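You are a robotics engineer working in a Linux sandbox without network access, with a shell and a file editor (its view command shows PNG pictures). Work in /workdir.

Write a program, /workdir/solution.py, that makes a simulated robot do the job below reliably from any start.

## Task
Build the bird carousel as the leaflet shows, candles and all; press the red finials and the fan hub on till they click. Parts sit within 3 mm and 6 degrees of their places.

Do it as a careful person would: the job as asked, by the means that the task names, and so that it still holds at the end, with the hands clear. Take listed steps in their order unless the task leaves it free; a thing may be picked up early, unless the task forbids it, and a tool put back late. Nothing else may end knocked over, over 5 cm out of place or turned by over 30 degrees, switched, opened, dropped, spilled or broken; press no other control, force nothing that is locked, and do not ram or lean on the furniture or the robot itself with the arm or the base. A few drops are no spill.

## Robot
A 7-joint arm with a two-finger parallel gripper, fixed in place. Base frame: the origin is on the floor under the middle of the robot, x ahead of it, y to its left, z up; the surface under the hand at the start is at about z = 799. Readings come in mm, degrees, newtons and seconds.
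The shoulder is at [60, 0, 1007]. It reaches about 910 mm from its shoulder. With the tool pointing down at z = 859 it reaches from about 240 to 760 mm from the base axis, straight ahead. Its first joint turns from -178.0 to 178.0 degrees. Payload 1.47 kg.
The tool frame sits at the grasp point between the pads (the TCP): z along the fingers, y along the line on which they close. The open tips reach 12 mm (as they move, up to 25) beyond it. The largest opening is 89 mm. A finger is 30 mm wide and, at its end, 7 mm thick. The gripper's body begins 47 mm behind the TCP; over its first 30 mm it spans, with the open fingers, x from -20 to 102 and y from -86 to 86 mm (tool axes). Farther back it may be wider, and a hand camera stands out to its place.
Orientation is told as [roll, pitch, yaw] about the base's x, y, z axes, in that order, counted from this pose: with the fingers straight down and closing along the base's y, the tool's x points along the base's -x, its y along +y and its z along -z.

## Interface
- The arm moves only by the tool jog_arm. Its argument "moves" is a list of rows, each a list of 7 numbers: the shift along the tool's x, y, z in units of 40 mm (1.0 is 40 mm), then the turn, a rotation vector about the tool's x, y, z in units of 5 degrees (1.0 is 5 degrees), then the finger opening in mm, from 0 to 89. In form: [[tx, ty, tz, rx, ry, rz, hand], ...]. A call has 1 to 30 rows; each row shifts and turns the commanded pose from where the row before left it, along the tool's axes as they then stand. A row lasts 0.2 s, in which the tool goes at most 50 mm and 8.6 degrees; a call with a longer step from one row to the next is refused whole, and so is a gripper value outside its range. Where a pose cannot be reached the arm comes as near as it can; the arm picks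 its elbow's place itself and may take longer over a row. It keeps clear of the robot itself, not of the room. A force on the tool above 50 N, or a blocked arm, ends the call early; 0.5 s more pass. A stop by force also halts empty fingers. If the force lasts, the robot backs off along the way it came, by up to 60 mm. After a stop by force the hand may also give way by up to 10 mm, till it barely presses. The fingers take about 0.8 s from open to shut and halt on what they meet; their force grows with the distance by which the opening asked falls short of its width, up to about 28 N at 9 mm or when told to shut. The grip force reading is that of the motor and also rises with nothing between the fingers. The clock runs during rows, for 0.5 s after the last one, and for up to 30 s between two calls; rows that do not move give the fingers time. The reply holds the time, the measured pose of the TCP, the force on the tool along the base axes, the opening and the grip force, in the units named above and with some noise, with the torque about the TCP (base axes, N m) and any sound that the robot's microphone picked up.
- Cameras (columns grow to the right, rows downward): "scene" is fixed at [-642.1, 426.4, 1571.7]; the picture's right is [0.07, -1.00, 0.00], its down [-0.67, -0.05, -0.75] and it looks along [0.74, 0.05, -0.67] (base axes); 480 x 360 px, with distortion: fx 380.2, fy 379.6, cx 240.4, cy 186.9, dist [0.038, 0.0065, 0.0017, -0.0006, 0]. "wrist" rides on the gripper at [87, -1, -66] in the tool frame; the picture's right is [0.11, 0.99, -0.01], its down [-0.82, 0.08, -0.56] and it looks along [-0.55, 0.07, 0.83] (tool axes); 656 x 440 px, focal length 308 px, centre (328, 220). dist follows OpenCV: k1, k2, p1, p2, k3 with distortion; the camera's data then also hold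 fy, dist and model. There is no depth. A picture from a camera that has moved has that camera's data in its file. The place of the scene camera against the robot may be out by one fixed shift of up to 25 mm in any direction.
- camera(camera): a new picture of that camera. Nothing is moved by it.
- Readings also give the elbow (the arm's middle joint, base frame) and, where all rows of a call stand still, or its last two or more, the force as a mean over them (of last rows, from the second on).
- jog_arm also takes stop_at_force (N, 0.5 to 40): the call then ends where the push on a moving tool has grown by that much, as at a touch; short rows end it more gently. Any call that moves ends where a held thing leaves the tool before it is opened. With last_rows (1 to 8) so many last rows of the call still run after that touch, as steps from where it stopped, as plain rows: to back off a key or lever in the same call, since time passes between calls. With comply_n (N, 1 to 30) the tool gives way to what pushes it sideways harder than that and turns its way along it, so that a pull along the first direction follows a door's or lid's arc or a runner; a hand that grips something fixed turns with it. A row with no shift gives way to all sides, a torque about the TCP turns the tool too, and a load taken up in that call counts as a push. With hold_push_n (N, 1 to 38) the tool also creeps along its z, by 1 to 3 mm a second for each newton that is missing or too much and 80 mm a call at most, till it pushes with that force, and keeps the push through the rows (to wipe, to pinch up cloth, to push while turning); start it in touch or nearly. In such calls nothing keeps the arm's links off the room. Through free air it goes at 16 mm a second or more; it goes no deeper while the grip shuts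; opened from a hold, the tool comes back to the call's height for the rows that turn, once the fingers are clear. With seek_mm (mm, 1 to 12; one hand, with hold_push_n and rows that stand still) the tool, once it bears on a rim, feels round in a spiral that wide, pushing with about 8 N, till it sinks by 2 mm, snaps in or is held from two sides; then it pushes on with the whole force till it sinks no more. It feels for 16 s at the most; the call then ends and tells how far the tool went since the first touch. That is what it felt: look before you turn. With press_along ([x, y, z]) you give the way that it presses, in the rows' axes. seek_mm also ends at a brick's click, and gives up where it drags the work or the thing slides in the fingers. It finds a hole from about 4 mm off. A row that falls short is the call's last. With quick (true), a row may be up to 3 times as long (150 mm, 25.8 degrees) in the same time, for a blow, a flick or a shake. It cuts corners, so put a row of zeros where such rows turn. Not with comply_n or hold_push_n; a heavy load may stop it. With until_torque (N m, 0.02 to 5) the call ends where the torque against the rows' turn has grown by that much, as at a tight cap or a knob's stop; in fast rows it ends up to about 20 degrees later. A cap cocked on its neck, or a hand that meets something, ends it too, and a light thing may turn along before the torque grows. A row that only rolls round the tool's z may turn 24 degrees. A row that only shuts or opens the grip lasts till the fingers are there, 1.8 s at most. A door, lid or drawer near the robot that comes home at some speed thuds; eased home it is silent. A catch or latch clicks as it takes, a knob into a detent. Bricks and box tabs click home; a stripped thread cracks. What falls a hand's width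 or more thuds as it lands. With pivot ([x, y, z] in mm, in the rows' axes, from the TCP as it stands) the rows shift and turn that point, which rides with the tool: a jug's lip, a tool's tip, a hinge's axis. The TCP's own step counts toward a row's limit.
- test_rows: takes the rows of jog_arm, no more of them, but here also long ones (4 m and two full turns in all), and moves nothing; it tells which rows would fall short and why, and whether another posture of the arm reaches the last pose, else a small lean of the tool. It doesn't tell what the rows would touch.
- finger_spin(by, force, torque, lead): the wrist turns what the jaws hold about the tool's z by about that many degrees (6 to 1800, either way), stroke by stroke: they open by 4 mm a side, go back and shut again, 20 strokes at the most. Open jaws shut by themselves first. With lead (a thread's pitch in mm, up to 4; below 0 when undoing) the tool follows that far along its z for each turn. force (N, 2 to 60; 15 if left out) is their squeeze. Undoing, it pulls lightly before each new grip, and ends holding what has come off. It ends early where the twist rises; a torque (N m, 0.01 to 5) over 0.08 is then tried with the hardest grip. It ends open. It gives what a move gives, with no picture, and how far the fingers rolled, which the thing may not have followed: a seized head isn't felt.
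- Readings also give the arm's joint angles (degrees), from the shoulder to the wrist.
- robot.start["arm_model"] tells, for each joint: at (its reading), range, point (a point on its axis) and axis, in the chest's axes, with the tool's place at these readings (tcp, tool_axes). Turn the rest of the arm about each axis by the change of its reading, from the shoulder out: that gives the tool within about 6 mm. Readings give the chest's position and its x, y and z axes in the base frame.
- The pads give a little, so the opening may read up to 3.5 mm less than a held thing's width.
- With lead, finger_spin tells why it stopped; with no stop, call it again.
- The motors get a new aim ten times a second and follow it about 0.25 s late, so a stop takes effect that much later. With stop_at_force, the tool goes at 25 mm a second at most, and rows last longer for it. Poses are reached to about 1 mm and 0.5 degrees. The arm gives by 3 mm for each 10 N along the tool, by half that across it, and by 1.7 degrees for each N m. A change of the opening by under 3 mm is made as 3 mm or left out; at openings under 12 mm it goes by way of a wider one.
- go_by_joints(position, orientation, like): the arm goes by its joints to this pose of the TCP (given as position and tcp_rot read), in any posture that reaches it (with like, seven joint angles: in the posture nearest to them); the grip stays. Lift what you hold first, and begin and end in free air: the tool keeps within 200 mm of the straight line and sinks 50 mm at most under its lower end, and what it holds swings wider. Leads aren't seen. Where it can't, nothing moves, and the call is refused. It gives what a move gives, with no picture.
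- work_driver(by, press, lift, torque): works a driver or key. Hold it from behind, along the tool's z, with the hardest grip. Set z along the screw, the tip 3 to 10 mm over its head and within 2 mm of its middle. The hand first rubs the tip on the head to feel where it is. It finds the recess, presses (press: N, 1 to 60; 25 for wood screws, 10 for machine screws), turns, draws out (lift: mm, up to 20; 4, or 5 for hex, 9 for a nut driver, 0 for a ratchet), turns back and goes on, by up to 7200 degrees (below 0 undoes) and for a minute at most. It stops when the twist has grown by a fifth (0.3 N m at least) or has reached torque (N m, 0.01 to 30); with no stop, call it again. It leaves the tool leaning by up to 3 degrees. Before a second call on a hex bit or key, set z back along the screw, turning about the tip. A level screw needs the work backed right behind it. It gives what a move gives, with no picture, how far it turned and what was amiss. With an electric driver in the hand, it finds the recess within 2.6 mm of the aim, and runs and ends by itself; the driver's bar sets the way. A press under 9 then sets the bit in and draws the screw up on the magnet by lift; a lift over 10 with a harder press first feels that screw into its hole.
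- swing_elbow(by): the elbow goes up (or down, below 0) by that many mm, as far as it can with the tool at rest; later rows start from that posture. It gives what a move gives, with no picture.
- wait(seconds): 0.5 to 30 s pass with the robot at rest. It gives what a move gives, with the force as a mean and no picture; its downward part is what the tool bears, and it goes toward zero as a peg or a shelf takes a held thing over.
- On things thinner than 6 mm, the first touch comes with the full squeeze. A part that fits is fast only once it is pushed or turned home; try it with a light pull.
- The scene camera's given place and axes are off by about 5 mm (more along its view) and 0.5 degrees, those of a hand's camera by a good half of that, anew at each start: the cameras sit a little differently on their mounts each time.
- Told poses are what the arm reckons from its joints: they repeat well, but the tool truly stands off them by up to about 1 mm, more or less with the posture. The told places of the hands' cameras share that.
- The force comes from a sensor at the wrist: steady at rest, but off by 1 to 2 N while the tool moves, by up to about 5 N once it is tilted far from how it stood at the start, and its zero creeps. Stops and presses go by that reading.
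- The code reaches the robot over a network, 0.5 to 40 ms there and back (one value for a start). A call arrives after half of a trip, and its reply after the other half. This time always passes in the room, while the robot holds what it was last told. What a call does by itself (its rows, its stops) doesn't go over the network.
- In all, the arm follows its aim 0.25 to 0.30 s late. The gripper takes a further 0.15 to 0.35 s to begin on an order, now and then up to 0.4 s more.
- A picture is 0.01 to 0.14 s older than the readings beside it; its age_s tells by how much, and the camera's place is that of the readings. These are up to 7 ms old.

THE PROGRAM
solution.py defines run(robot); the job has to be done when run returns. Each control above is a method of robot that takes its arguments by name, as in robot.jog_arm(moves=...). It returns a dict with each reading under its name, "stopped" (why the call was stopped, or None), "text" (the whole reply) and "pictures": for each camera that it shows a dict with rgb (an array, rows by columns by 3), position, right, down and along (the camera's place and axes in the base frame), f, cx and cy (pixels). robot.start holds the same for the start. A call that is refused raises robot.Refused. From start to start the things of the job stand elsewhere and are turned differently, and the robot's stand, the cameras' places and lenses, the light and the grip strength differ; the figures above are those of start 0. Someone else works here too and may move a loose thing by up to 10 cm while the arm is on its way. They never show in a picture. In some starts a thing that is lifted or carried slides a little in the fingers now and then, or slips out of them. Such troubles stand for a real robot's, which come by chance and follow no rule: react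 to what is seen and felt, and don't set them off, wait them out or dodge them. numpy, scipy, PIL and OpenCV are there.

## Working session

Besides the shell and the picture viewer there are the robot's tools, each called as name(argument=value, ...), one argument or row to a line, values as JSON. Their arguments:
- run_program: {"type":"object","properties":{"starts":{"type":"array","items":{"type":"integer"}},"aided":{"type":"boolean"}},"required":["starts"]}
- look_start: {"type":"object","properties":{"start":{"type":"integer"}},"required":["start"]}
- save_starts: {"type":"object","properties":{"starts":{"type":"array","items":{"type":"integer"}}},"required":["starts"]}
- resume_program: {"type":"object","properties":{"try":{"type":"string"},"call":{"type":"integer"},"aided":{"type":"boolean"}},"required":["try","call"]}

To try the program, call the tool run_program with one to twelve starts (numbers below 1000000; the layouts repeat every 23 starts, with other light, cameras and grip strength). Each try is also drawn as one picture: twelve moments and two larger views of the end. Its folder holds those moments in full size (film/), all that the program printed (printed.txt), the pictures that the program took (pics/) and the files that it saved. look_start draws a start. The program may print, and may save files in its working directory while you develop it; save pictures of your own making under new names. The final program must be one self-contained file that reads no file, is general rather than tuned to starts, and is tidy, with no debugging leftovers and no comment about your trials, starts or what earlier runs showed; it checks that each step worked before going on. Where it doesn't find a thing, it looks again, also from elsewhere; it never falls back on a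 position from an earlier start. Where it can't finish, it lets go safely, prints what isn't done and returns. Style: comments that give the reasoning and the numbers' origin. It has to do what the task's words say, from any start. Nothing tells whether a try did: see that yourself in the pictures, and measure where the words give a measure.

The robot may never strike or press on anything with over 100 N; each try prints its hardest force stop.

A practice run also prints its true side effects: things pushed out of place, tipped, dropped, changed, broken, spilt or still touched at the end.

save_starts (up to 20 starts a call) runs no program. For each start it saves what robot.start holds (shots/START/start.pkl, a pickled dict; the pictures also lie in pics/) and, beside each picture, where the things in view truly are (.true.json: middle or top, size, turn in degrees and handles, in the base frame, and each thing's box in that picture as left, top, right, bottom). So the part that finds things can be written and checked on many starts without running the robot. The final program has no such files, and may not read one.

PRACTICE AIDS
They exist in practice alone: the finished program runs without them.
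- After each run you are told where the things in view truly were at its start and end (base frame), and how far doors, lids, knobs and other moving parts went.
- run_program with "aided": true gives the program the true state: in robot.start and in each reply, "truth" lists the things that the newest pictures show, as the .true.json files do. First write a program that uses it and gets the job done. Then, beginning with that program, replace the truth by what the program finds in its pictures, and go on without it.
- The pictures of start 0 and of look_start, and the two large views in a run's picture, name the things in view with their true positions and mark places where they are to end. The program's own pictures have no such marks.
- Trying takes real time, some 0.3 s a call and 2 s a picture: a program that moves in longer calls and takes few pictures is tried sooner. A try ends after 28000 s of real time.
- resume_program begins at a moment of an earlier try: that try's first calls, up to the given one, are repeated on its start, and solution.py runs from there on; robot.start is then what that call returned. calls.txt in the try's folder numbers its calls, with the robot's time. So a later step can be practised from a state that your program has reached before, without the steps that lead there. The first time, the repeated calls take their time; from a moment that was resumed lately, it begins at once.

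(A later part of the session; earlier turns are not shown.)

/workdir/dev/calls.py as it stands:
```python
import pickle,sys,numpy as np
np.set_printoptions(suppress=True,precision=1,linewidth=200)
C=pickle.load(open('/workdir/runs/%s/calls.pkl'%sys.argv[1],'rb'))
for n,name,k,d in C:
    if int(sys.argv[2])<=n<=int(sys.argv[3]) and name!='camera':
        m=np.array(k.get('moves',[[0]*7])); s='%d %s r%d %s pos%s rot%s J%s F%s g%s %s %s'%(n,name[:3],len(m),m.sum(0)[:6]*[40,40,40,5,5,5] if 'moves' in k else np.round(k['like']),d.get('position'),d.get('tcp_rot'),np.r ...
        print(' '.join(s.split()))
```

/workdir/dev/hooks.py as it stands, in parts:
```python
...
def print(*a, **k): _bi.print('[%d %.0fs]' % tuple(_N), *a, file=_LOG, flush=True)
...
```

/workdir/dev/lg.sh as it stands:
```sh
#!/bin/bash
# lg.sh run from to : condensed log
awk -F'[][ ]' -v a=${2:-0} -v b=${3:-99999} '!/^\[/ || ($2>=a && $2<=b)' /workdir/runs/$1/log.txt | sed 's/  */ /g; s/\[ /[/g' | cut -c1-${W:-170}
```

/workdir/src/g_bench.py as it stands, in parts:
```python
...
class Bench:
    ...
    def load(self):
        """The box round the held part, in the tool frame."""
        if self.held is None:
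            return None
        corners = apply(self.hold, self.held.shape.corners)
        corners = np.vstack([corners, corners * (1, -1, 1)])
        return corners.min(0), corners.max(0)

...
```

```bash
cd /workdir && W=190 dev/lg.sh 024_start9 84 170 | grep -v 'refit base' | head -50; python3 dev/calls.py 024_start9 156 166
```

```text
[85 124s] refit turntable m 0.84 d [0.21 0.19 0.2 ] r [0.05 -0.08 0.25] -> [372.26 413.83 824.42] z[-0. -0. 1.] yaw 79.1
[85 124s] seated turntable [0.29 -0.29 0.2 ] [-0.07 -0.06 -3.75]
[85 124s] SNAP
[85 124s] PLAN none 1.5s
[85 124s] PLAN 0.0s ASIDE grasp [0.99 0. 37.97] z[0. 0. -1.] yaw 180.0 w 16.7 costs 0.0 0.3 0.3 lean 0 0 open 18 [31. 51. 0. 62. 0. 67. -6.] [31. 51. 0. 62. 0. 67. -6.]
[85 124s] PLAN 0.7s ASIDE grasp [0.99 0. 37.97] z[0. 0. -1.] yaw 180.0 w 16.7 costs 0.0 0.3 0.0 lean 0 2 open 18 [31. 51. 0. 62. 0. 67. -6.] [37. 2. 0. 137. 2. 39. -36.]
[91 161s] refit bird m 0.74 d [0.51 0.57 -0.04] r [-0.05 0.12 0.47] -> [646.7 349.53 807.18] z[0. 0. 1.] yaw -142.6
[91 161s] refit bird m 0.74 d [0.57 0.49 -0.04] r [-0.03 0.14 10.42] -> [646.71 349.52 807.17] z[0.01 0. 1. ] yaw -142.6
[91 161s] refit bird m 0.73 d [0.45 0.66 -0.03] r [-0.04 0.11 -9.53] -> [646.71 349.55 807.18] z[0. 0. 1.] yaw -142.6
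[91 161s] refit bird m 0.73 d [0.61 0.39 -0.02] r [0.02 0.13 20.42] -> [646.72 349.53 807.19] z[0. 0. 1.] yaw -142.6
[91 161s] refit bird m 0.73 d [0.36 0.72 -0.05] r [-0.06 0.12 -19.51] -> [646.7 349.56 807.17] z[0.01 0. 1. ] yaw -142.5
[91 161s] confirm bird m 0.72 d [-0.14 -0.13 -0.2 ] r [0. 0.09 -0.18] -> [646.53 349.39 806.98] z[0.01 0. 1. ] yaw -142.7
[93 166s] took bird gap 16.4 width 16.7 off [0.74 0.04 -1.05]
[95 168s] held bird m 0.66 gap 16.1 foot [-0.94 -2.81 -0.26] r [8.12 -1.91 8.46] SLID
[95 168s] SNAP
[118 196s] search bird r60 1.1s ['0.74 [400. 261. 826.] t0']
[118 196s] SNAP
[118 196s] PLAN 2.7s seat grasp [-18.98 0. 32.4 ] z[0.5 0. -0.87] yaw 180.0 w 16.7 costs 1.8 1.2 2.5 lean 30 30 open 18 [-9. 7. 0. 135. 48. 41. 64.] [61. 40. 0. 74. -9. 95. -16.]
[118 196s] PLAN 2.7s seat grasp [20.96 0. 32.4 ] z[-0.5 0. -0.87] yaw 0.0 w 16.7 costs 1.8 0.7 2.0 lean 30 30 open 18 [35. -6. 0. 153. 66. 19. 83.] [56. 45. 0. 65. -11. 98. -21.]
[124 210s] refit bird m 0.66 d [-0.49 -1.18 -0.09] r [-0.44 0.2 -0.13] -> [400.02 260.4 806.98] z[0.01 0.01 1. ] yaw -109.4
[124 210s] refit bird m 0.66 d [-0.41 -1.15 -0.14] r [-0.34 0.13 9.36] -> [400.04 260.49 806.93] z[0. 0.01 1. ] yaw -109.9
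[124 210s] refit bird m 0.66 d [-0.6 -1.17 -0.07] r [-0.45 0.16 -9.93] -> [400.01 260.39 806.99] z[0.01 0.01 1. ] yaw -109.2
[124 210s] refit bird m 0.66 d [-0.34 -1.24 -0.13] r [-0.31 0.07 19.07] -> [400.06 260.47 806.93] z[0. 0.01 1. ] yaw -110.2
[124 210s] refit bird m 0.66 d [-0.7 -1.14 -0.07] r [-0.48 0.13 -19.9 ] -> [400.01 260.42 806.99] z[0.01 0.01 1. ] yaw -109.2
[124 210s] confirm bird m 0.71 d [0.08 0.18 0.05] r [-0.24 0.14 -0.02] -> [400.05 260.5 807.02] z[0.01 0.01 1. ] yaw -109.4
[126 215s] took bird gap 16.4 width 16.7 off [-0.07 0.5 -0.59]
[128 217s] held bird m 0.72 gap 16.4 foot [0.3 0.13 0.13] r [0.02 0.14 -0.93] 
[135 226s] held bird m 0.71 gap 16.4 foot [-0.16 -0.12 0.11] r [0.28 -0.25 0.13] 
[135 226s] refit turntable m 0.80 d [-0.02 -0.17 0.42] r [0.04 0.02 0.28] -> [372. 413.77 824.39] z[-0. -0. 1.] yaw 78.4
[135 226s] confirm turntable m 0.80 d [0.02 0.03 0.06] r [0.03 -0. 0.07] -> [372.02 413.84 824.45] z[-0. -0. 1.] yaw 78.4
[135 226s] refit turntable m 0.80 d [0.02 0.04 0.07] r [0.03 -0.01 0.19] -> [372.03 413.85 824.46] z[-0. -0. 1.] yaw 78.5
[135 226s] confirm turntable m 0.80 d [0.01 0.01 0.04] r [0.02 -0.01 0.03] -> [372.04 413.89 824.49] z[-0. -0. 1.] yaw 78.6
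[139 234s] lower bird 0 [0. 0.] before [0.03 -0. 11.15] after [0.33 -0. 0.45] entry 9.2 False
[140 234s] short 0.3439123036343972 False
[143 241s] TEXT jog_arm out of reach, approached as far as the arm can: row 1 (row 1: the arm is stretched; short by 5.0 mm and 1.0 degrees)
[152 252s] refit turntable m 0.76 d [0.02 -0.05 -0.07] r [-0.03 0.18 0.04] -> [371.57 414.15 824.71] z[0. -0. 1.] yaw 77.3
[152 252s] refit bird m 0.71 d [0.04 -0.57 0.35] r [0.47 0.02 0.37] -> [399.72 407.42 848.78] z[0. -0.01 1. ] yaw 77.7
[152 252s] refit bird m 0.71 d [-0.04 -0.54 0.34] r [0.41 -0. 10.1 ] -> [399.73 407.39 848.78] z[0. -0.01 1. ] yaw 77.4
[152 252s] refit bird m 0.71 d [0.14 -0.58 0.34] r [0.45 0.04 -9.33] -> [399.72 407.42 848.77] z[0. -0.01 1. ] yaw 78.0
[152 252s] refit bird m 0.70 d [0.24 -0.65 0.31] r [0.45 0.13 -18.85] -> [399.71 407.36 848.75] z[0. -0.01 1. ] yaw 78.5
[152 252s] seated bird [-0.39 -0.13 0.34] [0.1 -0.46 0.67]
[152 252s] SNAP
[152 252s] PLAN 2.4s seat grasp [-18.98 0. 32.4 ] z[0.5 0. -0.87] yaw 180.0 w 16.7 costs 1.8 1.2 2.5 lean 30 30 open 18 [-9. 7. 0. 135. 48. 41. 64.] [61. 40. 0. 73. -8. 96. -15.]
[160 266s] refit bird m 0.78 d [-0.97 -0.58 0.72] r [-0.02 0.16 -0.29] -> [521.45 28.65 806.68] z[-0. -0. 1.] yaw 69.1
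[160 266s] refit bird m 0.78 d [-1.06 -0.56 0.74] r [0.01 0.17 9.67] -> [521.44 28.64 806.71] z[-0. -0. 1.] yaw 69.1
[160 266s] refit bird m 0.78 d [-0.86 -0.65 0.75] r [0.03 0.22 -10. ] -> [521.43 28.62 806.71] z[-0. -0. 1.] yaw 69.4
[160 266s] refit bird m 0.77 d [-1.14 -0.48 0.75] r [-0.02 0.16 19.62] -> [521.45 28.66 806.71] z[-0. -0. 1.] yaw 69.0
[160 266s] refit bird m 0.77 d [-0.75 -0.64 0.75] r [0.05 0.24 -19.74] -> [521.45 28.64 806.71] z[-0. -0. 1.] yaw 69.7
[160 266s] confirm bird m 0.79 d [-0.07 0.15 -0.03] r [0.02 0.01 0.06] -> [521.36 28.77 806.68] z[-0. -0. 1.] yaw 69.5
[162 272s] took bird gap 16.4 width 16.7 off [-0.8 -0.75 -0.47]
156 jog r1 [ 0. 0. 0. 0. 0. -0.] pos[433.7, -6.1, 1066.3] rot[-0.2, -30.1, 69.4] J[-18. -25. -0. 129. 31. 76. 84.] F[0.2, -2.5, -0.8] g34.7
157 jog r7 [ 75.4 0.3 130.2 -0. -0. -0.1] pos[434.1, -6.7, 915.9] rot[-0.1, -30.1, 69.4] J[-16. -16. 0. 146. 38. 54. 71.] F[0.7, -2.2, -0.7] g34.7
159 jog r4 [ -0. -70. 25. 0. -0. 0.] pos[504.4, -18.7, 894.7] rot[-0.1, -30.1, 69.4] J[-15. -0. 0. 134. 40. 51. 69.] F[0.3, -2.2, -1.1] g34.7
161 jog r13 [ 0.4 0.5 63.9 -0.2 0.1 0.1] pos[515.6, 11.0, 840.0] rot[-0.1, -30.1, 69.4] J[-12. 7. 3. 135. 47. 42. 65.] F[0.4, -2.1, -0.7] g34.7
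162 jog r3 [ 0. 0. 0. -0. 0. 0.] pos[515.6, 11.0, 839.9] rot[-0.1, -30.1, 69.4] J[-12. 7. 3. 135. 47. 41. 65.] F[0.3, -2.1, -0.6] g16.4
163 jog r7 [-22.5 -0. -39. -0. 0. 0. ] pos[515.5, 11.0, 885.0] rot[-0.2, -30.1, 69.4] J[-12. 1. 3. 134. 42. 47. 71.] F[0.5, -2.2, -1.0] g16.4
165 jog r8 [ -91.8 -1. -157.7 0.2 -0.1 0. ] pos[516.1, 10.8, 1006.5] rot[-0.4, -30.0, 69.4] J[-13. -8. 1. 124. 34. 63. 84.] F[0.7, -2.2, -0.5] g0.0 thud, thud, thud, thud stopped in row 5: the held thing left the tool; the commande
166 jog r6 [ -65. -0.8 -112.6 0. 0. 0. ] pos[515.9, 10.9, 1136.0] rot[-0.3, -30.0, 69.4] J[-14. -10. 0. 106. 30. 81. 93.] F[0.4, -2.4, -1.2] g0.0 thud
```

```bash
cd /workdir && for s in 2 7 8; do echo == $s; W=130 dev/lg.sh 024_start$s | grep -E 'TROUBLE|Traceback|INSPECT|heard' | grep -v 'TROUBLE stopped.*left the tool' | head -40; done; grep -h "left the tool" runs/02[24]*/log.txt | grep TEXT | cut -c1-110
```

```text
== 2
[438 706s] TEXT jog_arm heard: snap
[498 816s] TROUBLE a finial is not where it was
[603 973s] TEXT jog_arm heard: snap
[604 975s] TEXT jog_arm heard: pop
[616 991s] TROUBLE a hub is not where it was
[653 1038s] TROUBLE the hand met something on its way to a hub
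[688 1084s] TEXT jog_arm heard: snap
== 7
[408 629s] TEXT jog_arm heard: snap
[461 696s] TROUBLE a finial did not stay in its place
[478 717s] TROUBLE a bridge is not where it was
[546 827s] TROUBLE a bridge is not where it was
[612 935s] TROUBLE a bridge is not where it was
[679 1042s] TROUBLE a bridge is not where it was
[747 1152s] TROUBLE a bridge is not where it was
[813 1259s] TROUBLE a bridge is not where it was
[881 1372s] TROUBLE a bridge is not where it was
[949 1484s] TROUBLE a bridge is not where it was
== 8
[422 638s] TEXT jog_arm heard: snap
[450 682s] TEXT jog_arm heard: snap
[483 725s] TEXT jog_arm heard: snap
[529 790s] TROUBLE a vane did not sit in the fingers as it should
[780 1114s] TROUBLE the hand cannot get at a vane
[825 1174s] TROUBLE the hand cannot get at a vane
[870 1233s] TROUBLE the hand cannot get at a vane
[913 1293s] TROUBLE the hand cannot get at a vane
[958 1353s] TROUBLE the hand cannot get at a vane
[1002 1414s] TROUBLE the hand cannot get at a vane
[1046 1473s] TROUBLE the hand cannot get at a vane
[1089 1531s] TROUBLE the hand cannot get at a vane
[1134 1591s] TROUBLE the hand cannot get at a vane
[1177 1649s] TROUBLE the hand cannot get at a vane
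[1222 1707s] TROUBLE the hand cannot get at a vane
[1266 1767s] TROUBLE the hand cannot get at a vane
[1309 1826s] TROUBLE the hand cannot get at a vane
[297 428s]    TEXT jog_arm stopped in row 7: the held thing left the tool; the commanded pose is now the measu
[335 475s]    TEXT jog_arm stopped in row 5: the held thing left the tool; the commanded pose is now the measu
[274 439s]    TEXT jog_arm stopped in row 3: the held thing left the tool; the commanded pose is now the measu
[493 769s]    TEXT jog_arm stopped in row 6: the held thing left the tool; the commanded pose is now the measu
[165 276s]    TEXT jog_arm heard: thud, thud, thud, thud | stopped in row 5: the held thing left the tool; the
```

View /workdir/runs/024_start9/film.png

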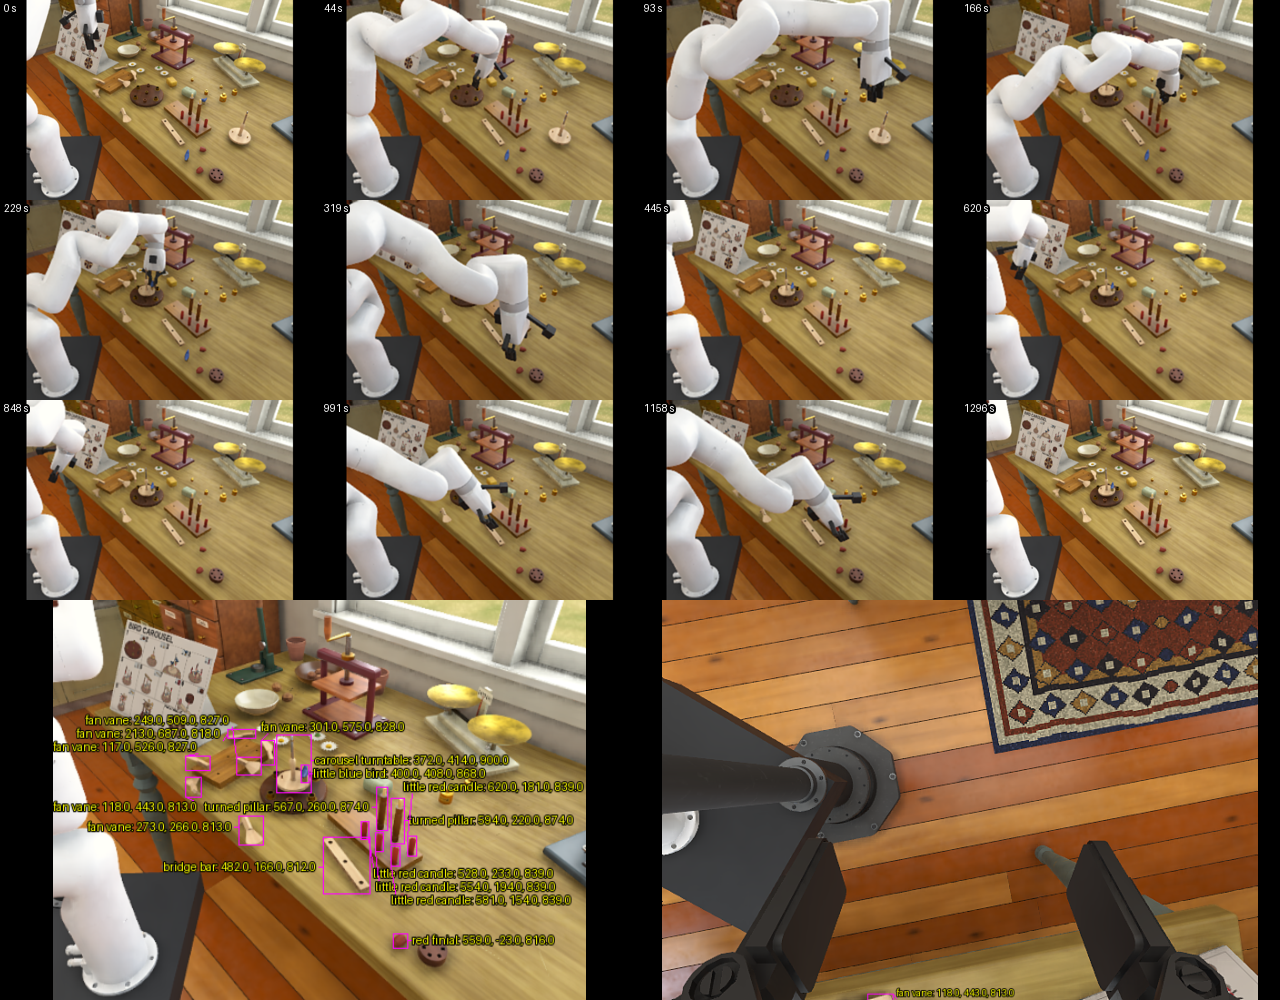

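```bash
cd /workdir && W=190 dev/lg.sh 024_start7 400 480 | grep -vE 'refit (base|bridge)|confirm|SNAP' | head -50; python3 dev/calls.py 024_start7 436 446
```

```text
[401 624s] press touch [0.56 0.49 -0.9 ]
[402 625s] push [0.4 0.4 -0.1] [-0.2 0.1 4. ] 0
[403 626s] push [0.2 0.1 -0.2] [-0.4 0.1 6.6] 0
[404 626s] push [0.4 0.2 -0.3] [-0.3 0. 9.6] 0
[405 627s] push [0.2 0.8 -0.4] [-0.3 -0.1 12.2] 0
[406 628s] push [0.4 0.3 -0.5] [-0.1 0.1 15. ] 0
[407 629s] push [0.7 0.5 -0.6] [-0.2 0.2 16.4] 0
[408 629s] TEXT jog_arm heard: snap
[408 629s] push [-0.1 -0.1 -1.6] [-0.1 0.1 18.8] 1
[409 631s] press end [0.46 0.59 -2.1 ]
[411 632s] refit finial m 0.71 d [-0.04 -0. 0.01] r [0.01 -0.01 0. ] -> [345.36 349.91 935.71] z[-0. 0. 1.] yaw -0.1
[411 632s] seated finial [0.37 0.1 0.25] [0.01 0. -0. ]
[411 632s] PLAN 1.8s seat grasp [-18.14 0. 21.33] z[1. 0. 0.] yaw 0.0 w 17.4 costs 1.4 2.1 3.2 lean 0 90 open 10 [15. 45. 0. 74. 0. 61. -120.] [7. 39. 0. 94. 48. 125. 33.]
[417 642s] refit finial m 0.81 d [0.05 0.26 -0.06] r [-0.02 -0.02 1.05] -> [679.48 186.67 816.51] z[0.72 -0.7 -0. ] yaw 128.6
[419 648s] took finial gap 17.6 width 17.4 off [0.36 -0.32 -0.88]
[421 650s] held finial m 0.81 gap 17.6 foot [0.04 0.23 -0.04] r [-0. -0.04 0.03] 
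[430 660s] held finial m 0.83 gap 17.6 foot [0.02 0.04 0.01] r [-0. 0.03 0.01] 
[434 668s] lower finial 0 [0. 0.] before [-0.25 0.07 11.68] after [0.34 -0.28 1.91] entry 8.4 True
[435 669s] push [-0.4 0.3 -0.3] [0.8 1.9 7.2] 1
[436 669s] push [0.2 0. -0.5] [0.8 1.8 12.5] 1
[437 670s] push [0.1 0.7 -1. ] [1.1 1.6 16.2] 1
[438 671s] push [-0.4 0. -3. ] [1.2 1.9 16.2] 1
[439 672s] push [0.2 0.1 -5. ] [0.7 1.9 16.1] 1
[440 672s] push [0.1 -0.2 -6.8] [1.1 2. 16.3] 1
[441 673s] push [-0.3 -0.2 -7.9] [1. 1.8 17.9] 1
[442 674s] push [0.1 0.3 -8. ] [0.2 1.1 25.3] 1
[443 675s] push [0.2 0.2 -8. ] [0.5 1.9 28.8] 1
[444 676s] short -5.794095416651658 False
[447 680s] refit finial m 0.15 d [-0.19 -0.43 0.04] r [0.02 -0.01 0. ] -> [376.66 233.25 934.49] z[0. 0. 1.] yaw 149.7
[447 680s] refit finial m 0.21 d [-0.67 -0.43 -0.01] r [0. -0. 0.] -> [376.17 233.24 934.44] z[0. 0. 1.] yaw 149.7
[453 687s] refit finial m 0.13 d [-0.12 -0.11 -0.08] r [0. -0.01 0. ] -> [376.41 234.16 934.32] z[-0. 0. 1.] yaw 149.8
[453 687s] refit finial m 0.53 d [5.52 -5.44 0.1 ] r [-0.01 0.01 0. ] -> [382.04 228.83 934.5 ] z[0. 0. 1.] yaw 149.8
[453 687s] seated finial [-7.51 1.93 0.09] [0.01 -0. 0. ]
[457 692s] refit finial m 0.46 d [0.43 -0.06 0.27] r [-0. 0.01 -0. ] -> [382.49 228.62 934.84] z[0. 0. 1.] yaw 149.9
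[457 692s] seated finial [-7.91 1.77 0.36] [0.02 -0.01 0. ]
[461 696s] refit finial m 0.46 d [0.54 -0.29 0.36] r [0. -0. 0.] -> [383. 228.32 935.24] z[0. 0. 1.] yaw 149.9
[461 696s] seated finial [-8.52 1.75 0.72] [0.01 -0.01 0. ]
[461 696s] TROUBLE a finial did not stay in its place
[461 696s] Looking again: a finial did not stay in its place.
[461 696s] PLAN 1.0s seat grasp [0. 0. 29.47] z[0. 0. -1.] yaw 180.0 w 17.4 costs 0.3 0.0 0.1 lean 0 0 open 18 [35. -14. 0. 132. -0. 62. -99.] [37. -14. 0. 132. -0. 62. 112.]
[467 704s] refit finial m 0.52 d [2.08 -1.81 0.19] r [0.02 0. -0. ] -> [385.08 226.51 935.43] z[0. 0. 1.] yaw 149.9
[469 710s] took finial gap 17.2 width 17.4 off [0.42 -0.13 0.1 ]
[471 712s] held finial m 0.46 gap 17.2 foot [-0.22 -0.02 -0.16] r [-0.01 -0.03 0. ] 
[478 717s] held finial m 0.52 gap 17.2 foot [-0.02 -0.05 0.04] r [-0.01 -0.08 0. ] 
[478 717s] TROUBLE a bridge is not where it was
[478 717s] Looking again: a bridge is not where it was.
436 jog r1 [ 2. 0.1 -0.5 0.1 0.2 0.1] pos[393.3, 224.5, 958.0] rot[-20.6, -89.4, 170.6] J[ 5. 39. 3. 94. 47. 124. 34.] F[0.8, 1.8, 12.5] g17.6
437 jog r1 [2. 0.1 0.2 0.2 0.4 0.2] pos[393.2, 225.2, 957.5] rot[-0.9, -89.0, 150.6] J[ 5. 39. 3. 94. 47. 124. 34.] F[1.1, 1.6, 16.2] g17.6
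438 jog r1 [ 2. 0.6 -0.2 -0.1 0. -0. ] pos[392.7, 224.5, 955.5] rot[-3.0, -89.0, 152.7] J[ 5. 39. 3. 94. 47. 124. 33.] F[1.2, 1.9, 16.2] g17.6
439 jog r1 [ 2. -0.2 -0.3 -0.1 0. 0. ] pos[393.3, 224.6, 953.5] rot[-0.4, -89.0, 150.1] J[ 5. 39. 3. 94. 47. 124. 33.] F[0.7, 1.9, 16.1] g17.6
440 jog r1 [ 2. 0.2 0.2 -0.1 0. -0. ] pos[393.2, 224.3, 951.7] rot[-0.5, -89.0, 150.2] J[ 5. 40. 3. 94. 46. 123. 33.] F[1.1, 2.0, 16.3] g17.6
441 jog r1 [ 2. -0.1 0.2 -0.1 0. -0. ] pos[392.8, 224.3, 950.6] rot[-2.8, -89.1, 152.5] J[ 5. 40. 3. 94. 46. 123. 33.] F[1.0, 1.8, 17.9] g17.6
442 jog r1 [ 2. -0.3 -0.1 -0.1 0.1 0. ] pos[393.2, 224.8, 950.5] rot[-22.6, -89.2, 173.0] J[ 5. 40. 3. 93. 46. 124. 33.] F[0.2, 1.1, 25.3] g17.6
443 jog r1 [ 2. 0.4 -0. 0.6 0.3 0.3] pos[393.3, 224.7, 950.5] rot[5.7, -89.1, 144.0] J[ 5. 40. 3. 94. 46. 123. 33.] F[0.5, 1.9, 28.8] g17.6
444 jog r4 [-10. -0.7 0.6 -0.4 -1. -0.5] pos[392.7, 224.7, 950.7] rot[3.8, -89.3, 146.0] J[ 5. 40. 3. 94. 46. 123. 33.] F[0.9, 1.7, 5.7] g17.6
445 jog r3 [ 0. 0. 0. -0. -0. -0.] pos[392.7, 224.8, 950.6] rot[-0.5, -89.4, 150.3] J[ 5. 40. 3. 94. 46. 124. 33.] F[1.0, 1.3, 5.6] g25.6
446 jog r8 [ 0. -0. -65. -0. -0. -0.] pos[449.1, 192.1, 951.1] rot[2.6, -89.3, 147.2] J[ 1. 50. 3. 77. 46. 131. 37.] F[1.1, 1.9, 2.0] g25.6
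```

```bash
cd /workdir && W=150 dev/lg.sh 024_start2 594 690 | grep -vE 'refit (base|bridge)|confirm|SNAP' | head -44; python3 dev/calls.py 024_start2 602 606;  python3 dev/calls.py 024_start2 653 653
```

```text
[594 967s] push [-0.1 0.1 -0.3] [-0.5 2.2 11.7] 1
[595 967s] push [0. 0.5 -0.5] [-0.2 1.6 15.2] 1
[596 968s] push [0.2 0.1 -1.8] [-0.2 2. 15.6] 1
[597 969s] push [0.1 -0.2 -3.8] [-0.2 2.1 16.1] 1
[598 970s] push [0.1 0.1 -5.5] [-0.1 1.9 16.1] 1
[599 970s] push [0.2 -0.3 -7.1] [-0.4 1.6 16.6] 1
[600 971s] push [0.5 0.5 -8.7] [-0.4 1.7 18.8] 1
[601 972s] push [0. 0.5 -8.8] [0. 2.3 22. ] 1
[602 973s] push [0.1 0. -8.9] [-0.5 1.8 26.6] 1
[603 973s] TEXT jog_arm heard: snap
[603 973s] push [-0.1 -0.3 -9.1] [-0.4 1.7 30.8] 2
[604 975s] TEXT jog_arm heard: pop
[604 975s] short -6.741815411487437 True
[607 979s] refit finial m 0.53 d [0.16 -0.21 0.17] r [0.01 -0. -0. ] -> [272.46 408.26 933.03] z[0. -0. 1.] yaw -16.2
[607 979s] seated finial [0.21 -0.16 0.17] [0.01 0. -0. ]
[607 979s] PLAN 0.3s seat grasp [0. 0. 25.82] z[0. 0. -1.] yaw 180.0 w 46.6 costs 0.0 0.5 0.0 lean 0 0 open 18 [23. 39. 0. 86. -0. 56. 3.] [56. 3. 0. 
[616 991s] refit hub m 0.43 d [-0.06 -0.39 -0.03] r [0.06 -0.11 0.04] -> [634.22 244.68 799.72] z[0. 0. 1.] yaw 19.9
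[616 991s] TROUBLE a hub is not where it was
[616 991s] Looking again: a hub is not where it was.
[644 1019s] refit vane m 0.85 d [0. 0.05 0.29] r [-0.17 0.17 -0.03] -> [149.78 528.53 819.12] z[-0. 0. 1.] yaw -73.5
[644 1019s] refit vane m 0.83 d [0.18 0.01 -0.15] r [-0.53 -0.78 -0.26] -> [82.97 508.55 818.41] z[-0.01 0.01 1. ] yaw -73.6
[644 1019s] refit vane m 0.82 d [-0. 0.13 0.22] r [-0.31 -0.33 -0.01] -> [216.47 548.51 818.85] z[-0.01 0.01 1. ] yaw -73.5
[644 1019s] refit vane m 0.76 d [0.41 -0.09 1.07] r [0.26 -0.37 -0.19] -> [50.78 602.54 812.87] z[-0.52 0.56 -0.65] yaw -137.0
[644 1019s] refit vane m 0.78 d [0. -0.01 0.46] r [0.68 0.77 0.02] -> [138.35 565.03 819. ] z[0.05 0. 1. ] yaw 106.3
[644 1019s] refit vane m 0.75 d [-0.01 -0.05 0.05] r [-0.57 0.14 0.15] -> [205.18 584.89 819.3 ] z[0.05 0.01 1. ] yaw 106.2
[644 1019s] search hub r600 1.1s ['0.69 [697. 328. 809.] t1', '0.27 [-198. 443. 808.] t0']
[644 1019s] PLAN 1.6s seat grasp [4.57 0. 27.71] z[-0.26 0. -0.97] yaw 180.0 w 46.6 costs 0.3 1.2 0.1 lean 14 15 open 5 [24. 50. 0. 70. 13. 50. -50.] 
[652 1034s] refit hub m 0.82 d [0.04 -0.19 -0.33] r [0.29 -0.09 -0.09] -> [696.6 327.59 799.85] z[0. 0. 1.] yaw 7.5
[653 1038s] TROUBLE the hand met something on its way to a hub
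[653 1038s] Looking again: the hand met something on its way to a hub.
[654 1040s] PLAN 2.1s seat grasp [-1.23 0. 29.27] z[-0.26 0. -0.97] yaw 180.0 w 46.6 costs 0.7 0.5 0.1 lean 15 15 open 18 [30. 52. 0. 65. -15. 55. 60.
[661 1050s] refit hub m 0.85 d [0.11 -0.37 0.25] r [0.21 -0.02 0. ] -> [696.71 327.25 800.11] z[0. 0. 1.] yaw 7.5
[663 1054s] took hub gap 45.9 width 46.6 off [-0.52 -0.78 0.14]
[665 1056s] held hub m 0.92 gap 45.9 foot [0.67 0.06 0.43] r [0.09 0.01 0.17] 
[672 1066s] held hub m 0.95 gap 45.9 foot [-4.86 0.04 -1.45] r [-0.08 4.48 -0.1 ] SLID
[672 1066s] refit turntable m 0.77 d [-0.42 -0.3 -0.05] r [0.01 0.02 0. ] -> [334.89 407.11 818.23] z[-0. -0. 1.] yaw -8.3
[679 1072s] held hub m 0.95 gap 45.9 foot [-0.09 0. 0.05] r [-0.01 -0.06 -0. ] 
[679 1072s] refit turntable m 0.75 d [-0.09 -0.01 0.02] r [0.01 -0.01 0. ] -> [334.65 407.15 818.22] z[-0.01 -0. 1. ] yaw -8.1
[679 1072s] refit turntable m 0.75 d [-0.01 -0.01 0.02] r [0. 0.01 0. ] -> [334.63 407.14 818.24] z[-0. -0. 1.] yaw -8.1
[683 1080s] lower hub 0 [0. 0.] before [0.05 0.14 15.23] after [-0.52 0.14 0.87] entry 11.9 False
[684 1081s] push [0.5 0.6 0. ] [1. -0.8 6.3] 2
[685 1082s] push [0.6 0.2 -0.1] [0.9 -0.6 9.2] 2
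[686 1083s] push [0.2 0.1 -0.1] [1.3 -0.8 11.7] 2
[687 1084s] push [0.2 0.5 -0.2] [1.2 -1.2 15.1] 2
602 jog r1 [-2. 0.4 0.1 -0.1 -0.2 0.3] pos[255.3, 413.8, 947.4] rot[-176.1, 89.1, -12.3] J[101. 28. -5. 117. -70. 102. 146.] F[-0.5, 1.8, 26.6] g18.0
603 jog r1 [-2. 0.1 -0.1 0.2 -0.2 -0.2] pos[255.1, 413.5, 947.2] rot[-170.6, 89.2, -6.5] J[101. 28. -5. 117. -70. 102. 146.] F[-0.4, 1.7, 30.8] g18.0 snap
604 jog r5 [12.9 -1. 1. -0.2 0.9 0.7] pos[255.0, 413.4, 947.8] rot[175.8, 89.1, -20.2] J[101. 28. -5. 117. -70. 102. 146.] F[0.0, 1.9, 4.3] g18.0 pop
605 jog r3 [ 0. -0. -0. -0. 0. -0.] pos[255.0, 413.4, 947.3] rot[151.9, 89.5, -44.2] J[101. 28. -4. 117. -70. 102. 146.] F[0.2, 1.7, 3.8] g25.5
606 jog r8 [ 0. -0. -65. -0. 0. -0.] pos[192.1, 430.7, 946.4] rot[153.2, 89.6, -42.9] J[105. 32. -1. 110. -65. 108. 145.] F[0.0, 2.0, 1.5] g25.5
653 jog r14 [-0.5 0.1 65.3 0. 0.3 0.1] pos[693.8, 321.6, 840.6] rot[-0.3, 14.5, -112.4] J[ 23. 48. 2. 70. 11. 52. -50.] F[0.5, -0.7, 0.4] g51.6 stopped in row 14: the force on the tool changed by as much
```

```bash
cd /workdir && W=130 dev/lg.sh 024_start7 429 560 | grep -E 'refit (base|bridge)|TROUBLE' | head -40; python3 - <<'EOF'
import pickle
c=pickle.load(open('/workdir/runs/024_start7/calls.pkl','rb'))
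for n,name,k,d in c:
    if n in (430,447,478) and 'truth' in d:
        print(n,[t for t in d['truth'] if 'base' in str(t.get('name',t)) or 'finial' in str(t.get('name',t))][:3])
EOF
```

```text
[430 660s] refit base m 0.00 d [0. 0. 0.] r [-0. -0. -0.] -> [360.62 292. 808.02] z[0. 0. 1.] yaw 104.3
[430 660s] refit base m 0.00 d [0. 0. 0.] r [-0. -0. -0.] -> [360.62 292. 808.02] z[0. 0. 1.] yaw 104.3
[430 660s] refit bridge m 0.89 d [0.85 -0.44 -0.36] r [-0.08 0.05 0.01] -> [361.17 291.64 924.87] z[-0. 0. 1.] yaw 104.9
[430 660s] refit bridge m 0.89 d [0.04 -0.02 -0.02] r [-0.02 0.04 -0. ] -> [361.21 291.61 924.85] z[0. 0. 1.] yaw 104.9
[447 680s] refit base m 0.74 d [0.53 -0.21 -0.79] r [-0.01 -0. -0.22] -> [361.14 291.79 807.23] z[0. 0. 1.] yaw 104.1
[447 680s] refit bridge m 0.19 d [-0.06 -0.06 0.12] r [0.07 0.02 0.02] -> [361.67 291.37 924.18] z[0. 0. 1.] yaw 104.7
[447 680s] refit bridge m 0.32 d [-1.41 0.16 0.02] r [0.04 -0. -6.38] -> [360.33 291.59 924.08] z[0. 0. 1.] yaw 98.3
[453 687s] refit base m 0.81 d [-0.47 0.51 -0.07] r [-0.02 -0. 0.17] -> [360.67 292.29 807.15] z[0. 0. 1.] yaw 104.3
[453 687s] refit bridge m 0.30 d [1.07 -0.41 -0.18] r [0.07 0.04 0.14] -> [362.32 291.57 923.81] z[0. 0. 1.] yaw 105.0
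[453 687s] refit bridge m 0.39 d [2.82 -1.02 0.18] r [-0.06 0. 1.92] -> [364.07 290.95 924.17] z[-0. 0. 1.] yaw 106.7
[457 692s] refit base m 0.82 d [-0.06 -0.19 0.05] r [-0.01 -0. 0.06] -> [360.61 292.1 807.21] z[0. 0. 1.] yaw 104.4
[457 692s] refit bridge m 0.25 d [1.65 -0.22 -0.26] r [0.07 0.06 0.77] -> [362.83 291.59 923.78] z[0. 0. 1.] yaw 105.7
[457 692s] refit bridge m 0.31 d [3.05 -0.68 0.19] r [-0.1 -0.02 2.11] -> [364.25 291.12 924.23] z[-0. 0.01 1. ] yaw 107.0
[461 696s] refit base m 0.82 d [-0.03 -0.05 0.02] r [-0.01 -0. 0.01] -> [360.58 292.04 807.23] z[-0. 0. 1.] yaw 104.4
[461 696s] refit bridge m 0.29 d [2.83 0.1 0.06] r [0.02 0.03 1.65] -> [363.98 291.89 924.12] z[0. 0. 1.] yaw 106.5
[461 696s] refit bridge m 0.34 d [6.1 -5.96 0.46] r [-0.07 -0. 0.84] -> [367.25 285.82 924.52] z[-0. 0. 1.] yaw 105.7
[461 696s] TROUBLE a finial did not stay in its place
[478 717s] refit base m 0.71 d [-0.04 0.06 0.69] r [0. 0.01 0.03] -> [360.55 292.11 807.91] z[0. 0. 1.] yaw 104.4
[478 717s] refit bridge m 0.12 d [0.36 -0.77 -0.04] r [-0.01 0.01 0.21] -> [361.49 291.08 924.71] z[0. 0. 1.] yaw 105.1
[478 717s] refit bridge m 0.14 d [2.43 -0.86 0.02] r [-0.03 0.01 2.64] -> [363.57 290.98 924.77] z[0. 0. 1.] yaw 107.6
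[478 717s] TROUBLE a bridge is not where it was
[529 804s] refit base m 0.82 d [0.08 -0.09 0.03] r [0. -0. 0.06] -> [360.63 292.01 807.94] z[0. 0. 1.] yaw 104.4
[546 827s] refit base m 0.76 d [-0.13 -0.03 -0.17] r [-0. -0. -0.11] -> [360.5 291.98 807.77] z[0. 0. 1.] yaw 104.3
[546 827s] refit bridge m 0.17 d [0.04 0.05 -0. ] r [0.02 0.01 -0.13] -> [361.12 291.77 924.6 ] z[0. 0. 1.] yaw 104.7
[546 827s] refit bridge m 0.22 d [3.28 -2.14 0.01] r [0.01 0.02 -2.44] -> [364.37 289.57 924.61] z[0. 0. 1.] yaw 102.4
[546 827s] TROUBLE a bridge is not where it was
430 [{'name': 'red finial', 'centre': [375.0, 235.0, 989.0], 'size': [18.0, 18.0, 21.0], 'yaw': -30.0, 'tilt': 0, 'foot_top_z': [978.0, 1000.0]}]
447 [{'name': 'red finial', 'centre': [385.0, 227.0, 948.0], 'size': [18.0, 18.0, 21.0], 'yaw': -28.0, 'tilt': 6, 'foot_top_z': [936.0, 959.0]}]
478 [{'name': 'red finial', 'centre': [376.0, 235.0, 989.0], 'size': [18.0, 18.0, 21.0], 'yaw': -14.0, 'tilt': 6, 'foot_top_z': [977.0, 1001.0]}]
```

```bash
cd /workdir
W=175 dev/lg.sh 024_start2 690 1000 | grep -E 'PLAN|search|took|held' | head -40
```

```text
[702 1101s] search vane r30 1.4s ['0.81 [23. 579. 810.] t129']
[702 1101s] PLAN none 0.1s
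[702 1101s] PLAN 0.1s ASIDE grasp [0. 15.33 -24.26] z[0. -0.5 0.87] yaw -90.0 w 5.4 costs 0.6 0.8 0.8 lean 21 21 open 18 [87. 25. 0. 111. 29. 33. 111.] [87. 25. 0. 111. 29. 33
[702 1101s] PLAN 1.1s ASIDE grasp [0. 10.14 -27.26] z[0. -0.5 0.87] yaw -90.0 w 5.4 costs 0.2 2.0 29.8 lean 21 20 open 5 [87. 25. 0. 112. 29. 33. 110.] [-3. 3. 0. 143. 31. 19.
[711 1143s] took vane gap 6.0 width 5.4 off [0.52 -0.52 -0.61]
[713 1145s] held vane m 0.81 gap 5.7 foot [0.49 -0.03 0.42] r [-0.54 -0.76 0.33] 
[737 1179s] search vane r60 1.9s ['0.81 [519. 19. 811.] t129']
[749 1193s] search vane r30 1.8s ['0.83 [519. 19. 810.] t129']
[749 1193s] PLAN none 0.1s
[749 1193s] PLAN 0.0s ASIDE grasp [0. 10.14 -27.26] z[0. -0.5 0.87] yaw -90.0 w 5.4 costs 0.2 0.2 0.2 lean 21 21 open 18 [-3. 3. 0. 143. 36. 19. 116.] [-3. 3. 0. 143. 36. 19. 
[749 1193s] PLAN 1.1s ASIDE grasp [0. 15.4 -25.1] z[0. -0.71 0.71] yaw 90.0 w 5.4 costs 0.9 0.0 8.6 lean 6 61 open 18 [-3. 7. 0. 132. 6. 35. -37.] [-16. 54. 0. 71. 37. 105. -1
[757 1228s] took vane gap 6.0 width 5.4 off [-1.57 -0.38 0.35]
[759 1230s] held vane m 0.74 gap 6.0 foot [0.34 0.31 0.17] r [-0. -0.76 0.04] 
[788 1262s] search vane r60 1.8s ['0.80 [533. 27. 811.] t169']
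[800 1274s] search vane r30 1.8s ['0.83 [533. 27. 811.] t169']
[800 1274s] PLAN none 0.1s
[800 1274s] PLAN 0.1s ASIDE grasp [0. 4.86 -27.84] z[0. -0.26 0.97] yaw 90.0 w 5.4 costs 0.0 0.0 0.0 lean 4 4 open 18 [-0. 16. 0. 119. -2. 50. -22.] [-0. 16. 0. 119. -2. 50. -
[800 1274s] PLAN 1.1s ASIDE grasp [0. 0. -28.48] z[0. 0. 1.] yaw -90.0 w 5.4 costs 0.0 0.0 7.3 lean 11 58 open 18 [-2. 8. 0. 133. 10. 30. 146.] [36. 28. 0. 151. 58. -57. -5.]
[808 1308s] took vane gap 6.0 width 5.4 off [-0.24 0.18 0.19]
[810 1310s] held vane m 0.78 gap 6.0 foot [0.28 -0.14 0.21] r [-0.38 -0.35 0.2 ] 
[845 1348s] search vane r60 2.0s ['0.81 [537. 15. 811.] t169']
[857 1360s] search vane r30 1.7s ['0.85 [537. 15. 811.] t169']
[857 1360s] PLAN none 0.1s
[857 1360s] PLAN 0.0s ASIDE grasp [0. 4.86 -27.84] z[0. -0.26 0.97] yaw -90.0 w 5.4 costs 0.0 0.0 0.0 lean 4 4 open 18 [6. 11. 0. 126. -2. 39. 20.] [6. 11. 0. 126. -2. 39. 20.
[857 1360s] PLAN 1.1s ASIDE grasp [0. 0. -28.48] z[0. 0. 1.] yaw -90.0 w 5.4 costs 0.0 0.1 7.3 lean 11 58 open 18 [4. 21. 0. 109. 4. 60. 14.] [36. 28. 0. 151. 58. -57. -5.]
[865 1395s] took vane gap 6.0 width 5.4 off [-0.96 -0.3 1.06]
[867 1397s] held vane m 0.69 gap 6.0 foot [-0.33 -0.46 -0.06] r [-0.22 0.24 0.11] 
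[896 1431s] search vane r60 1.8s ['0.82 [537. 14. 811.] t169']
[908 1445s] search vane r30 1.8s ['0.84 [537. 14. 811.] t169']
[908 1445s] PLAN none 0.1s
[908 1445s] PLAN 0.0s ASIDE grasp [0. 4.86 -27.84] z[0. -0.26 0.97] yaw -90.0 w 5.4 costs 0.0 0.0 0.0 lean 4 4 open 18 [6. 11. 0. 126. -2. 39. 18.] [6. 11. 0. 126. -2. 39. 18.
[908 1445s] PLAN 1.2s ASIDE grasp [0. 0. -28.48] z[0. 0. 1.] yaw -90.0 w 5.4 costs 0.0 0.1 7.3 lean 11 58 open 18 [5. 21. 0. 109. 3. 61. 13.] [36. 28. 0. 151. 58. -57. -5.]
[916 1481s] took vane gap 6.0 width 5.4 off [-0.62 0.6 1.2 ]
[918 1483s] held vane m 0.67 gap 6.0 foot [-0.11 -0.48 0.08] r [-0.13 -0.29 0.27] 
[947 1515s] search vane r60 1.8s ['0.81 [537. 14. 811.] t169']
[959 1528s] search vane r30 1.8s ['0.85 [537. 14. 811.] t168']
[959 1528s] PLAN none 0.1s
[959 1528s] PLAN 0.0s ASIDE grasp [0. 4.86 -27.84] z[0. -0.26 0.97] yaw -90.0 w 5.4 costs 0.0 0.0 0.0 lean 3 3 open 18 [6. 12. 0. 126. -2. 39. 18.] [6. 12. 0. 126. -2. 39. 18.
[959 1528s] PLAN 1.3s ASIDE grasp [0. 0. -28.48] z[0. 0. 1.] yaw -90.0 w 5.4 costs 0.0 0.1 7.3 lean 12 58 open 18 [5. 21. 0. 109. 3. 61. 13.] [36. 28. 0. 151. 58. -57. -5.]
[967 1564s] took vane gap 6.0 width 5.4 off [0.27 -0.85 0.62]
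```

```bash
cd /workdir && W=175 dev/lg.sh 024_start8 486 782 | grep -E 'PLAN|search|took|TROUBLE|lower' | head -50; cat dev/thaw.py dev/t_why.py
```

```text
[502 750s] search vane r30 2.6s ['0.76 [1. 521. 818.] t57']
[502 750s] PLAN 0.7s seat grasp [16.01 -14.47 26.73] z[-0.5 0.5 -0.71] yaw -161.7 w 14.8 costs 5.0 5.4 0.4 lean 38 30 open 5 [93. 14. 0. 129. 79. 22. -70.] [50. -35. 0. 150. 2
[510 768s] took vane gap 9.9 width 14.8 off [1.19 -1.11 -0.48]
[529 790s] search vane r60 3.7s ['0.71 [3. 522. 815.] t37']
[529 790s] TROUBLE a vane did not sit in the fingers as it should
[541 804s] search vane r30 1.8s ['0.80 [138. 327. 815.] t38']
[541 804s] PLAN 0.4s seat grasp [15.31 -12.16 23.43] z[0. 0.57 -0.82] yaw 180.0 w 14.8 costs 3.1 0.2 1.1 lean 11 0 open 18 [79. -10. 0. 149. -10. 50. 153.] [57. -17. 0. 127. -
[549 816s] took vane gap 9.9 width 14.8 off [-0.76 -0.93 -2.7 ]
[561 835s] lower vane 0 [0. 0.] before [0.18 -0.09 16.03] after [-0.92 0.11 0.73] entry 13.1 False
[583 859s] search vane r30 2.5s ['0.76 [85. 421. 816.] t37']
[583 859s] PLAN none 1.0s
[583 859s] PLAN none 0.6s
[596 878s] search vane r30 1.9s ['0.74 [232. 511. 816.] t39']
[596 878s] PLAN 0.2s seat grasp [15.31 -12.16 23.43] z[0. 0.57 -0.82] yaw 180.0 w 14.8 costs 3.1 0.1 1.1 lean 11 0 open 18 [72. 18. 0. 117. -15. 39. 79.] [57. -6. 0. 117. -0. 
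[605 893s] took vane gap 9.9 width 14.8 off [-0.46 -1.52 -3.83]
[617 909s] lower vane 0 [0. 0.] before [-0.02 0.05 15.81] after [0.28 0.45 0.51] entry 13.1 False
[645 934s] search vane r30 2.0s ['0.79 [3. 521. 815.] t37']
[645 934s] PLAN 0.6s seat grasp [14.74 -12.08 23.32] z[-0.26 0.55 -0.79] yaw -171.3 w 14.8 costs 3.4 4.3 0.7 lean 26 15 open 10 [94. 13. 0. 135. -20. 7. 24.] [53. 4. 0. 103. 7
[654 948s] took vane gap 9.9 width 14.8 off [0.49 -0.73 -0.45]
[667 967s] lower vane 0 [0. 0.] before [-0.05 -0.47 15.88] after [0.15 -0.07 -0.02] entry 13.1 False
[689 992s] search vane r30 2.5s ['0.83 [85. 421. 815.] t37']
[689 992s] PLAN none 0.9s
[689 992s] PLAN none 0.6s
[689 992s] PLAN 0.2s seat grasp [15.31 0. 29.42] z[0. 0. -1.] yaw 180.0 w 9.6 costs 0.3 0.2 1.8 lean 2 0 open 18 [85. 27. 0. 99. 2. 56. 133.] [62. -17. 0. 127. -0. 70. 37.]
[697 1007s] took vane gap 9.9 width 9.6 off [-0.15 -0.16 -0.01]
[710 1025s] lower vane 0 [0. 0.] before [-0.33 0.44 16.21] after [0.53 0.97 0.53] entry 13.1 False
[733 1049s] search vane r30 2.5s ['0.86 [85. 421. 815.] t37']
[733 1049s] PLAN none 1.0s
[733 1049s] PLAN none 0.7s
[733 1049s] PLAN 0.2s seat grasp [15.31 0. 29.42] z[0. 0. -1.] yaw 180.0 w 9.6 costs 0.3 0.2 2.1 lean 2 0 open 18 [81. 37. 0. 82. 1. 62. 129.] [55. -12. 0. 122. 0. 70. -90.]
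[741 1064s] took vane gap 9.9 width 9.6 off [-0.09 0.18 0.66]
[754 1085s] lower vane 0 [0. 0.] before [0.1 0.22 15.75] after [0.34 0.56 1.47] entry 13.1 False
[780 1114s] search vane r30 2.4s ['0.84 [85. 421. 815.] t37']
[780 1114s] PLAN none 0.8s
[780 1114s] PLAN none 0.6s
[780 1114s] TROUBLE the hand cannot get at a vane
exec(open('/workdir/dev/common.py').read())
cv2.setNumThreads(1)
def thaw(folder,n=None):
    folder='/workdir/runs/'+folder
    ns=sorted(int(g.split('snap')[-1][:-4]) for g in glob.glob(folder+'/snap*.pkl'))
    n=ns[0] if n is None else ns[-1] if n<0 else n
    f = pickle.load(open('%s/snap%d.pkl' % (folder, n), 'rb'))
    b = Job.__new__(Job); b.gone = []; b.stale = False; b.__dict__.update(f['d']); b.arm = Arm.__new__(Arm); b.arm.__dict__.update(f['arm'])
    b.kinematics = Kinematics.__new__(Kinematics); b.kinematics.__dict__.update(f['kin'])
    b.shapes = {k: Shape(v, b.scale) for k, v in SOLIDS.items()}; b.bodies = [Body(k, b.shapes[k], frame(T[:3, 2], T[:3, 0], T[:3, 3])) for k, T, _ in f['bodies']]
    for x, (_, _, p) in zip(b.bodies, f['bodies']): x.parent = None if p is None else b.bodies[p]
    for i, x in enumerate(b.bodies): x.seat = f['seats'][i] if 'seats' in f else x.parent and inv(x.parent.pose) @ x.pose
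    b.built = [b.bodies[i] for i in f['built']]; b.base = b.built[0]; b.held = None if f['held'] is None else b.bodies[f['held']]
    ov = max(k for k in (int(g.split('overview')[-1][:-4]) for g in glob.glob(folder + '/overview*.pkl')) if k <= n)
    b.overview = [View(*a, b.mount_error) for a in pickle.load(open('%s/overview%d.pkl' % (folder, ov), 'rb'))]
    return b
def plan_view(b,mid=None,radius=420,k=2,text=''):
    mid=np.array([350,300,0.]) if mid is None else mid
    c=Chart(b.overview,b.on_table(mid)+12*Z,radius); im=cv2.resize(bgr(c.lab),None,fx=k,fy=k)
    def dots(P,col):
        for p in c.project(P): cv2.circle(im,tuple(int((a+.5)*k) for a in p),0,col,-1)
    dots(b.clutter,(255,0,255))
    for x in b.bodies: dots(apply(x.pose,c.contour(x,None,1.0,False)[0]),(0,255,0))
    return label(im,text)
def run_views(run,b):
    """call number -> lazy View"""
    C=pickle.load(open('/workdir/runs/%s/calls.pkl'%run,'rb')); cams=[c[0] for c in C if c[1]=='camera']
    F=sorted(glob.glob('/workdir/runs/%s/pics/*wrist.png'%run),key=lambda f:int(f.split('/')[-1].split('_')[0]))[-len(cams):]
    def get(n):
        f=F[cams.index(n)]; p=json.load(open(f[:-4]+'.json')); p=p.get('camera',p) if isinstance(p.get('camera'),dict) else p; p['rgb']=cv2.imread(f)[...,::-1]
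        gap=([89]+[c[3]['finger_gap'] for c in C if c[0]<n and 'finger_gap' in c[3]])[-1]
        return View(p,told_camera(p)@inv(b.arm.mount),gap,b.mount_error)
    return cams,get
exec(open('/workdir/dev/t_plan.py').read().split("if __name__")[0])
ims=[]
for s in map(int,sys.argv[1:]):
    b=job_for(s)
    for k in PARTS:
        if k=='vane': break
        for p in b.all_of(k):
            par,seat=b.seats(k)[0].seat; p.pose=par.pose@seat; b.built.append(p)
    for p in b.all_of('vane'):
        if p.pose[2,2]>.99: continue
        P=b.planner(p); G=grasps_for('vane',p.shape,b.scale,True); out={}
        for g in G:
            o=P.options(g.pose,g.width,[Place(p.pose)])
            if not o: continue
            T=o[0][3]; key='peg' if g.width<7 else '%.0f'%(bearing(g.pose[1:3,1])%179.9); way=[T@shift(-k*Z) for k in (0,15,35,65)]+[shift(k*Z)@T for k in (20,45)]
            why=sorted({x.kind[:4] for x in b.besides(p) if norm(x.middle-p.middle)<330 and Room(x.points,b.table).tightness(way,g.width+5)==np.inf}|({'clut'} if Room(b.clutter,b.table).tightness(way,g.width+5)==np.inf else set())|({'col'} if Room(b.column,b.table).tightness(way,g.width+5)==np.inf else set()))
            if not why:
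                st,j=b.kinematics.follow([T,way[3],way[5]]); why=['IK'] if j is None else ['arm'] if not P.room.clears_arm(b.kinematics.forward(j)[1]) else ['OK']
            for w in why if len(why)==1 else ['multi']: out[key+w]=out.get(key+w,0)+1
        print(s,'roll %.0f'%np.degrees(np.arctan2(p.pose[2,1],p.pose[2,2])),p.middle.round(),'r%.0f'%norm((p.middle-b.kinematics.shoulder)[:2]),'lean dir %.0f'%wrap(bearing(p.pose[:3,2])-bearing(p.middle-b.kinematics.shoulder)),' '.join('%s:%d'%x for x in sorted(out.items()) if 'OK' in x[0] or not any('OK' in k for k in out)),flush=True)
        if not any('OK' in k for k in out) or p.pose[2,2]<0: ims.append(plan_view(b,p.middle,100,4,str(s)))
grid(ims,4,'tmp/m.png')
```

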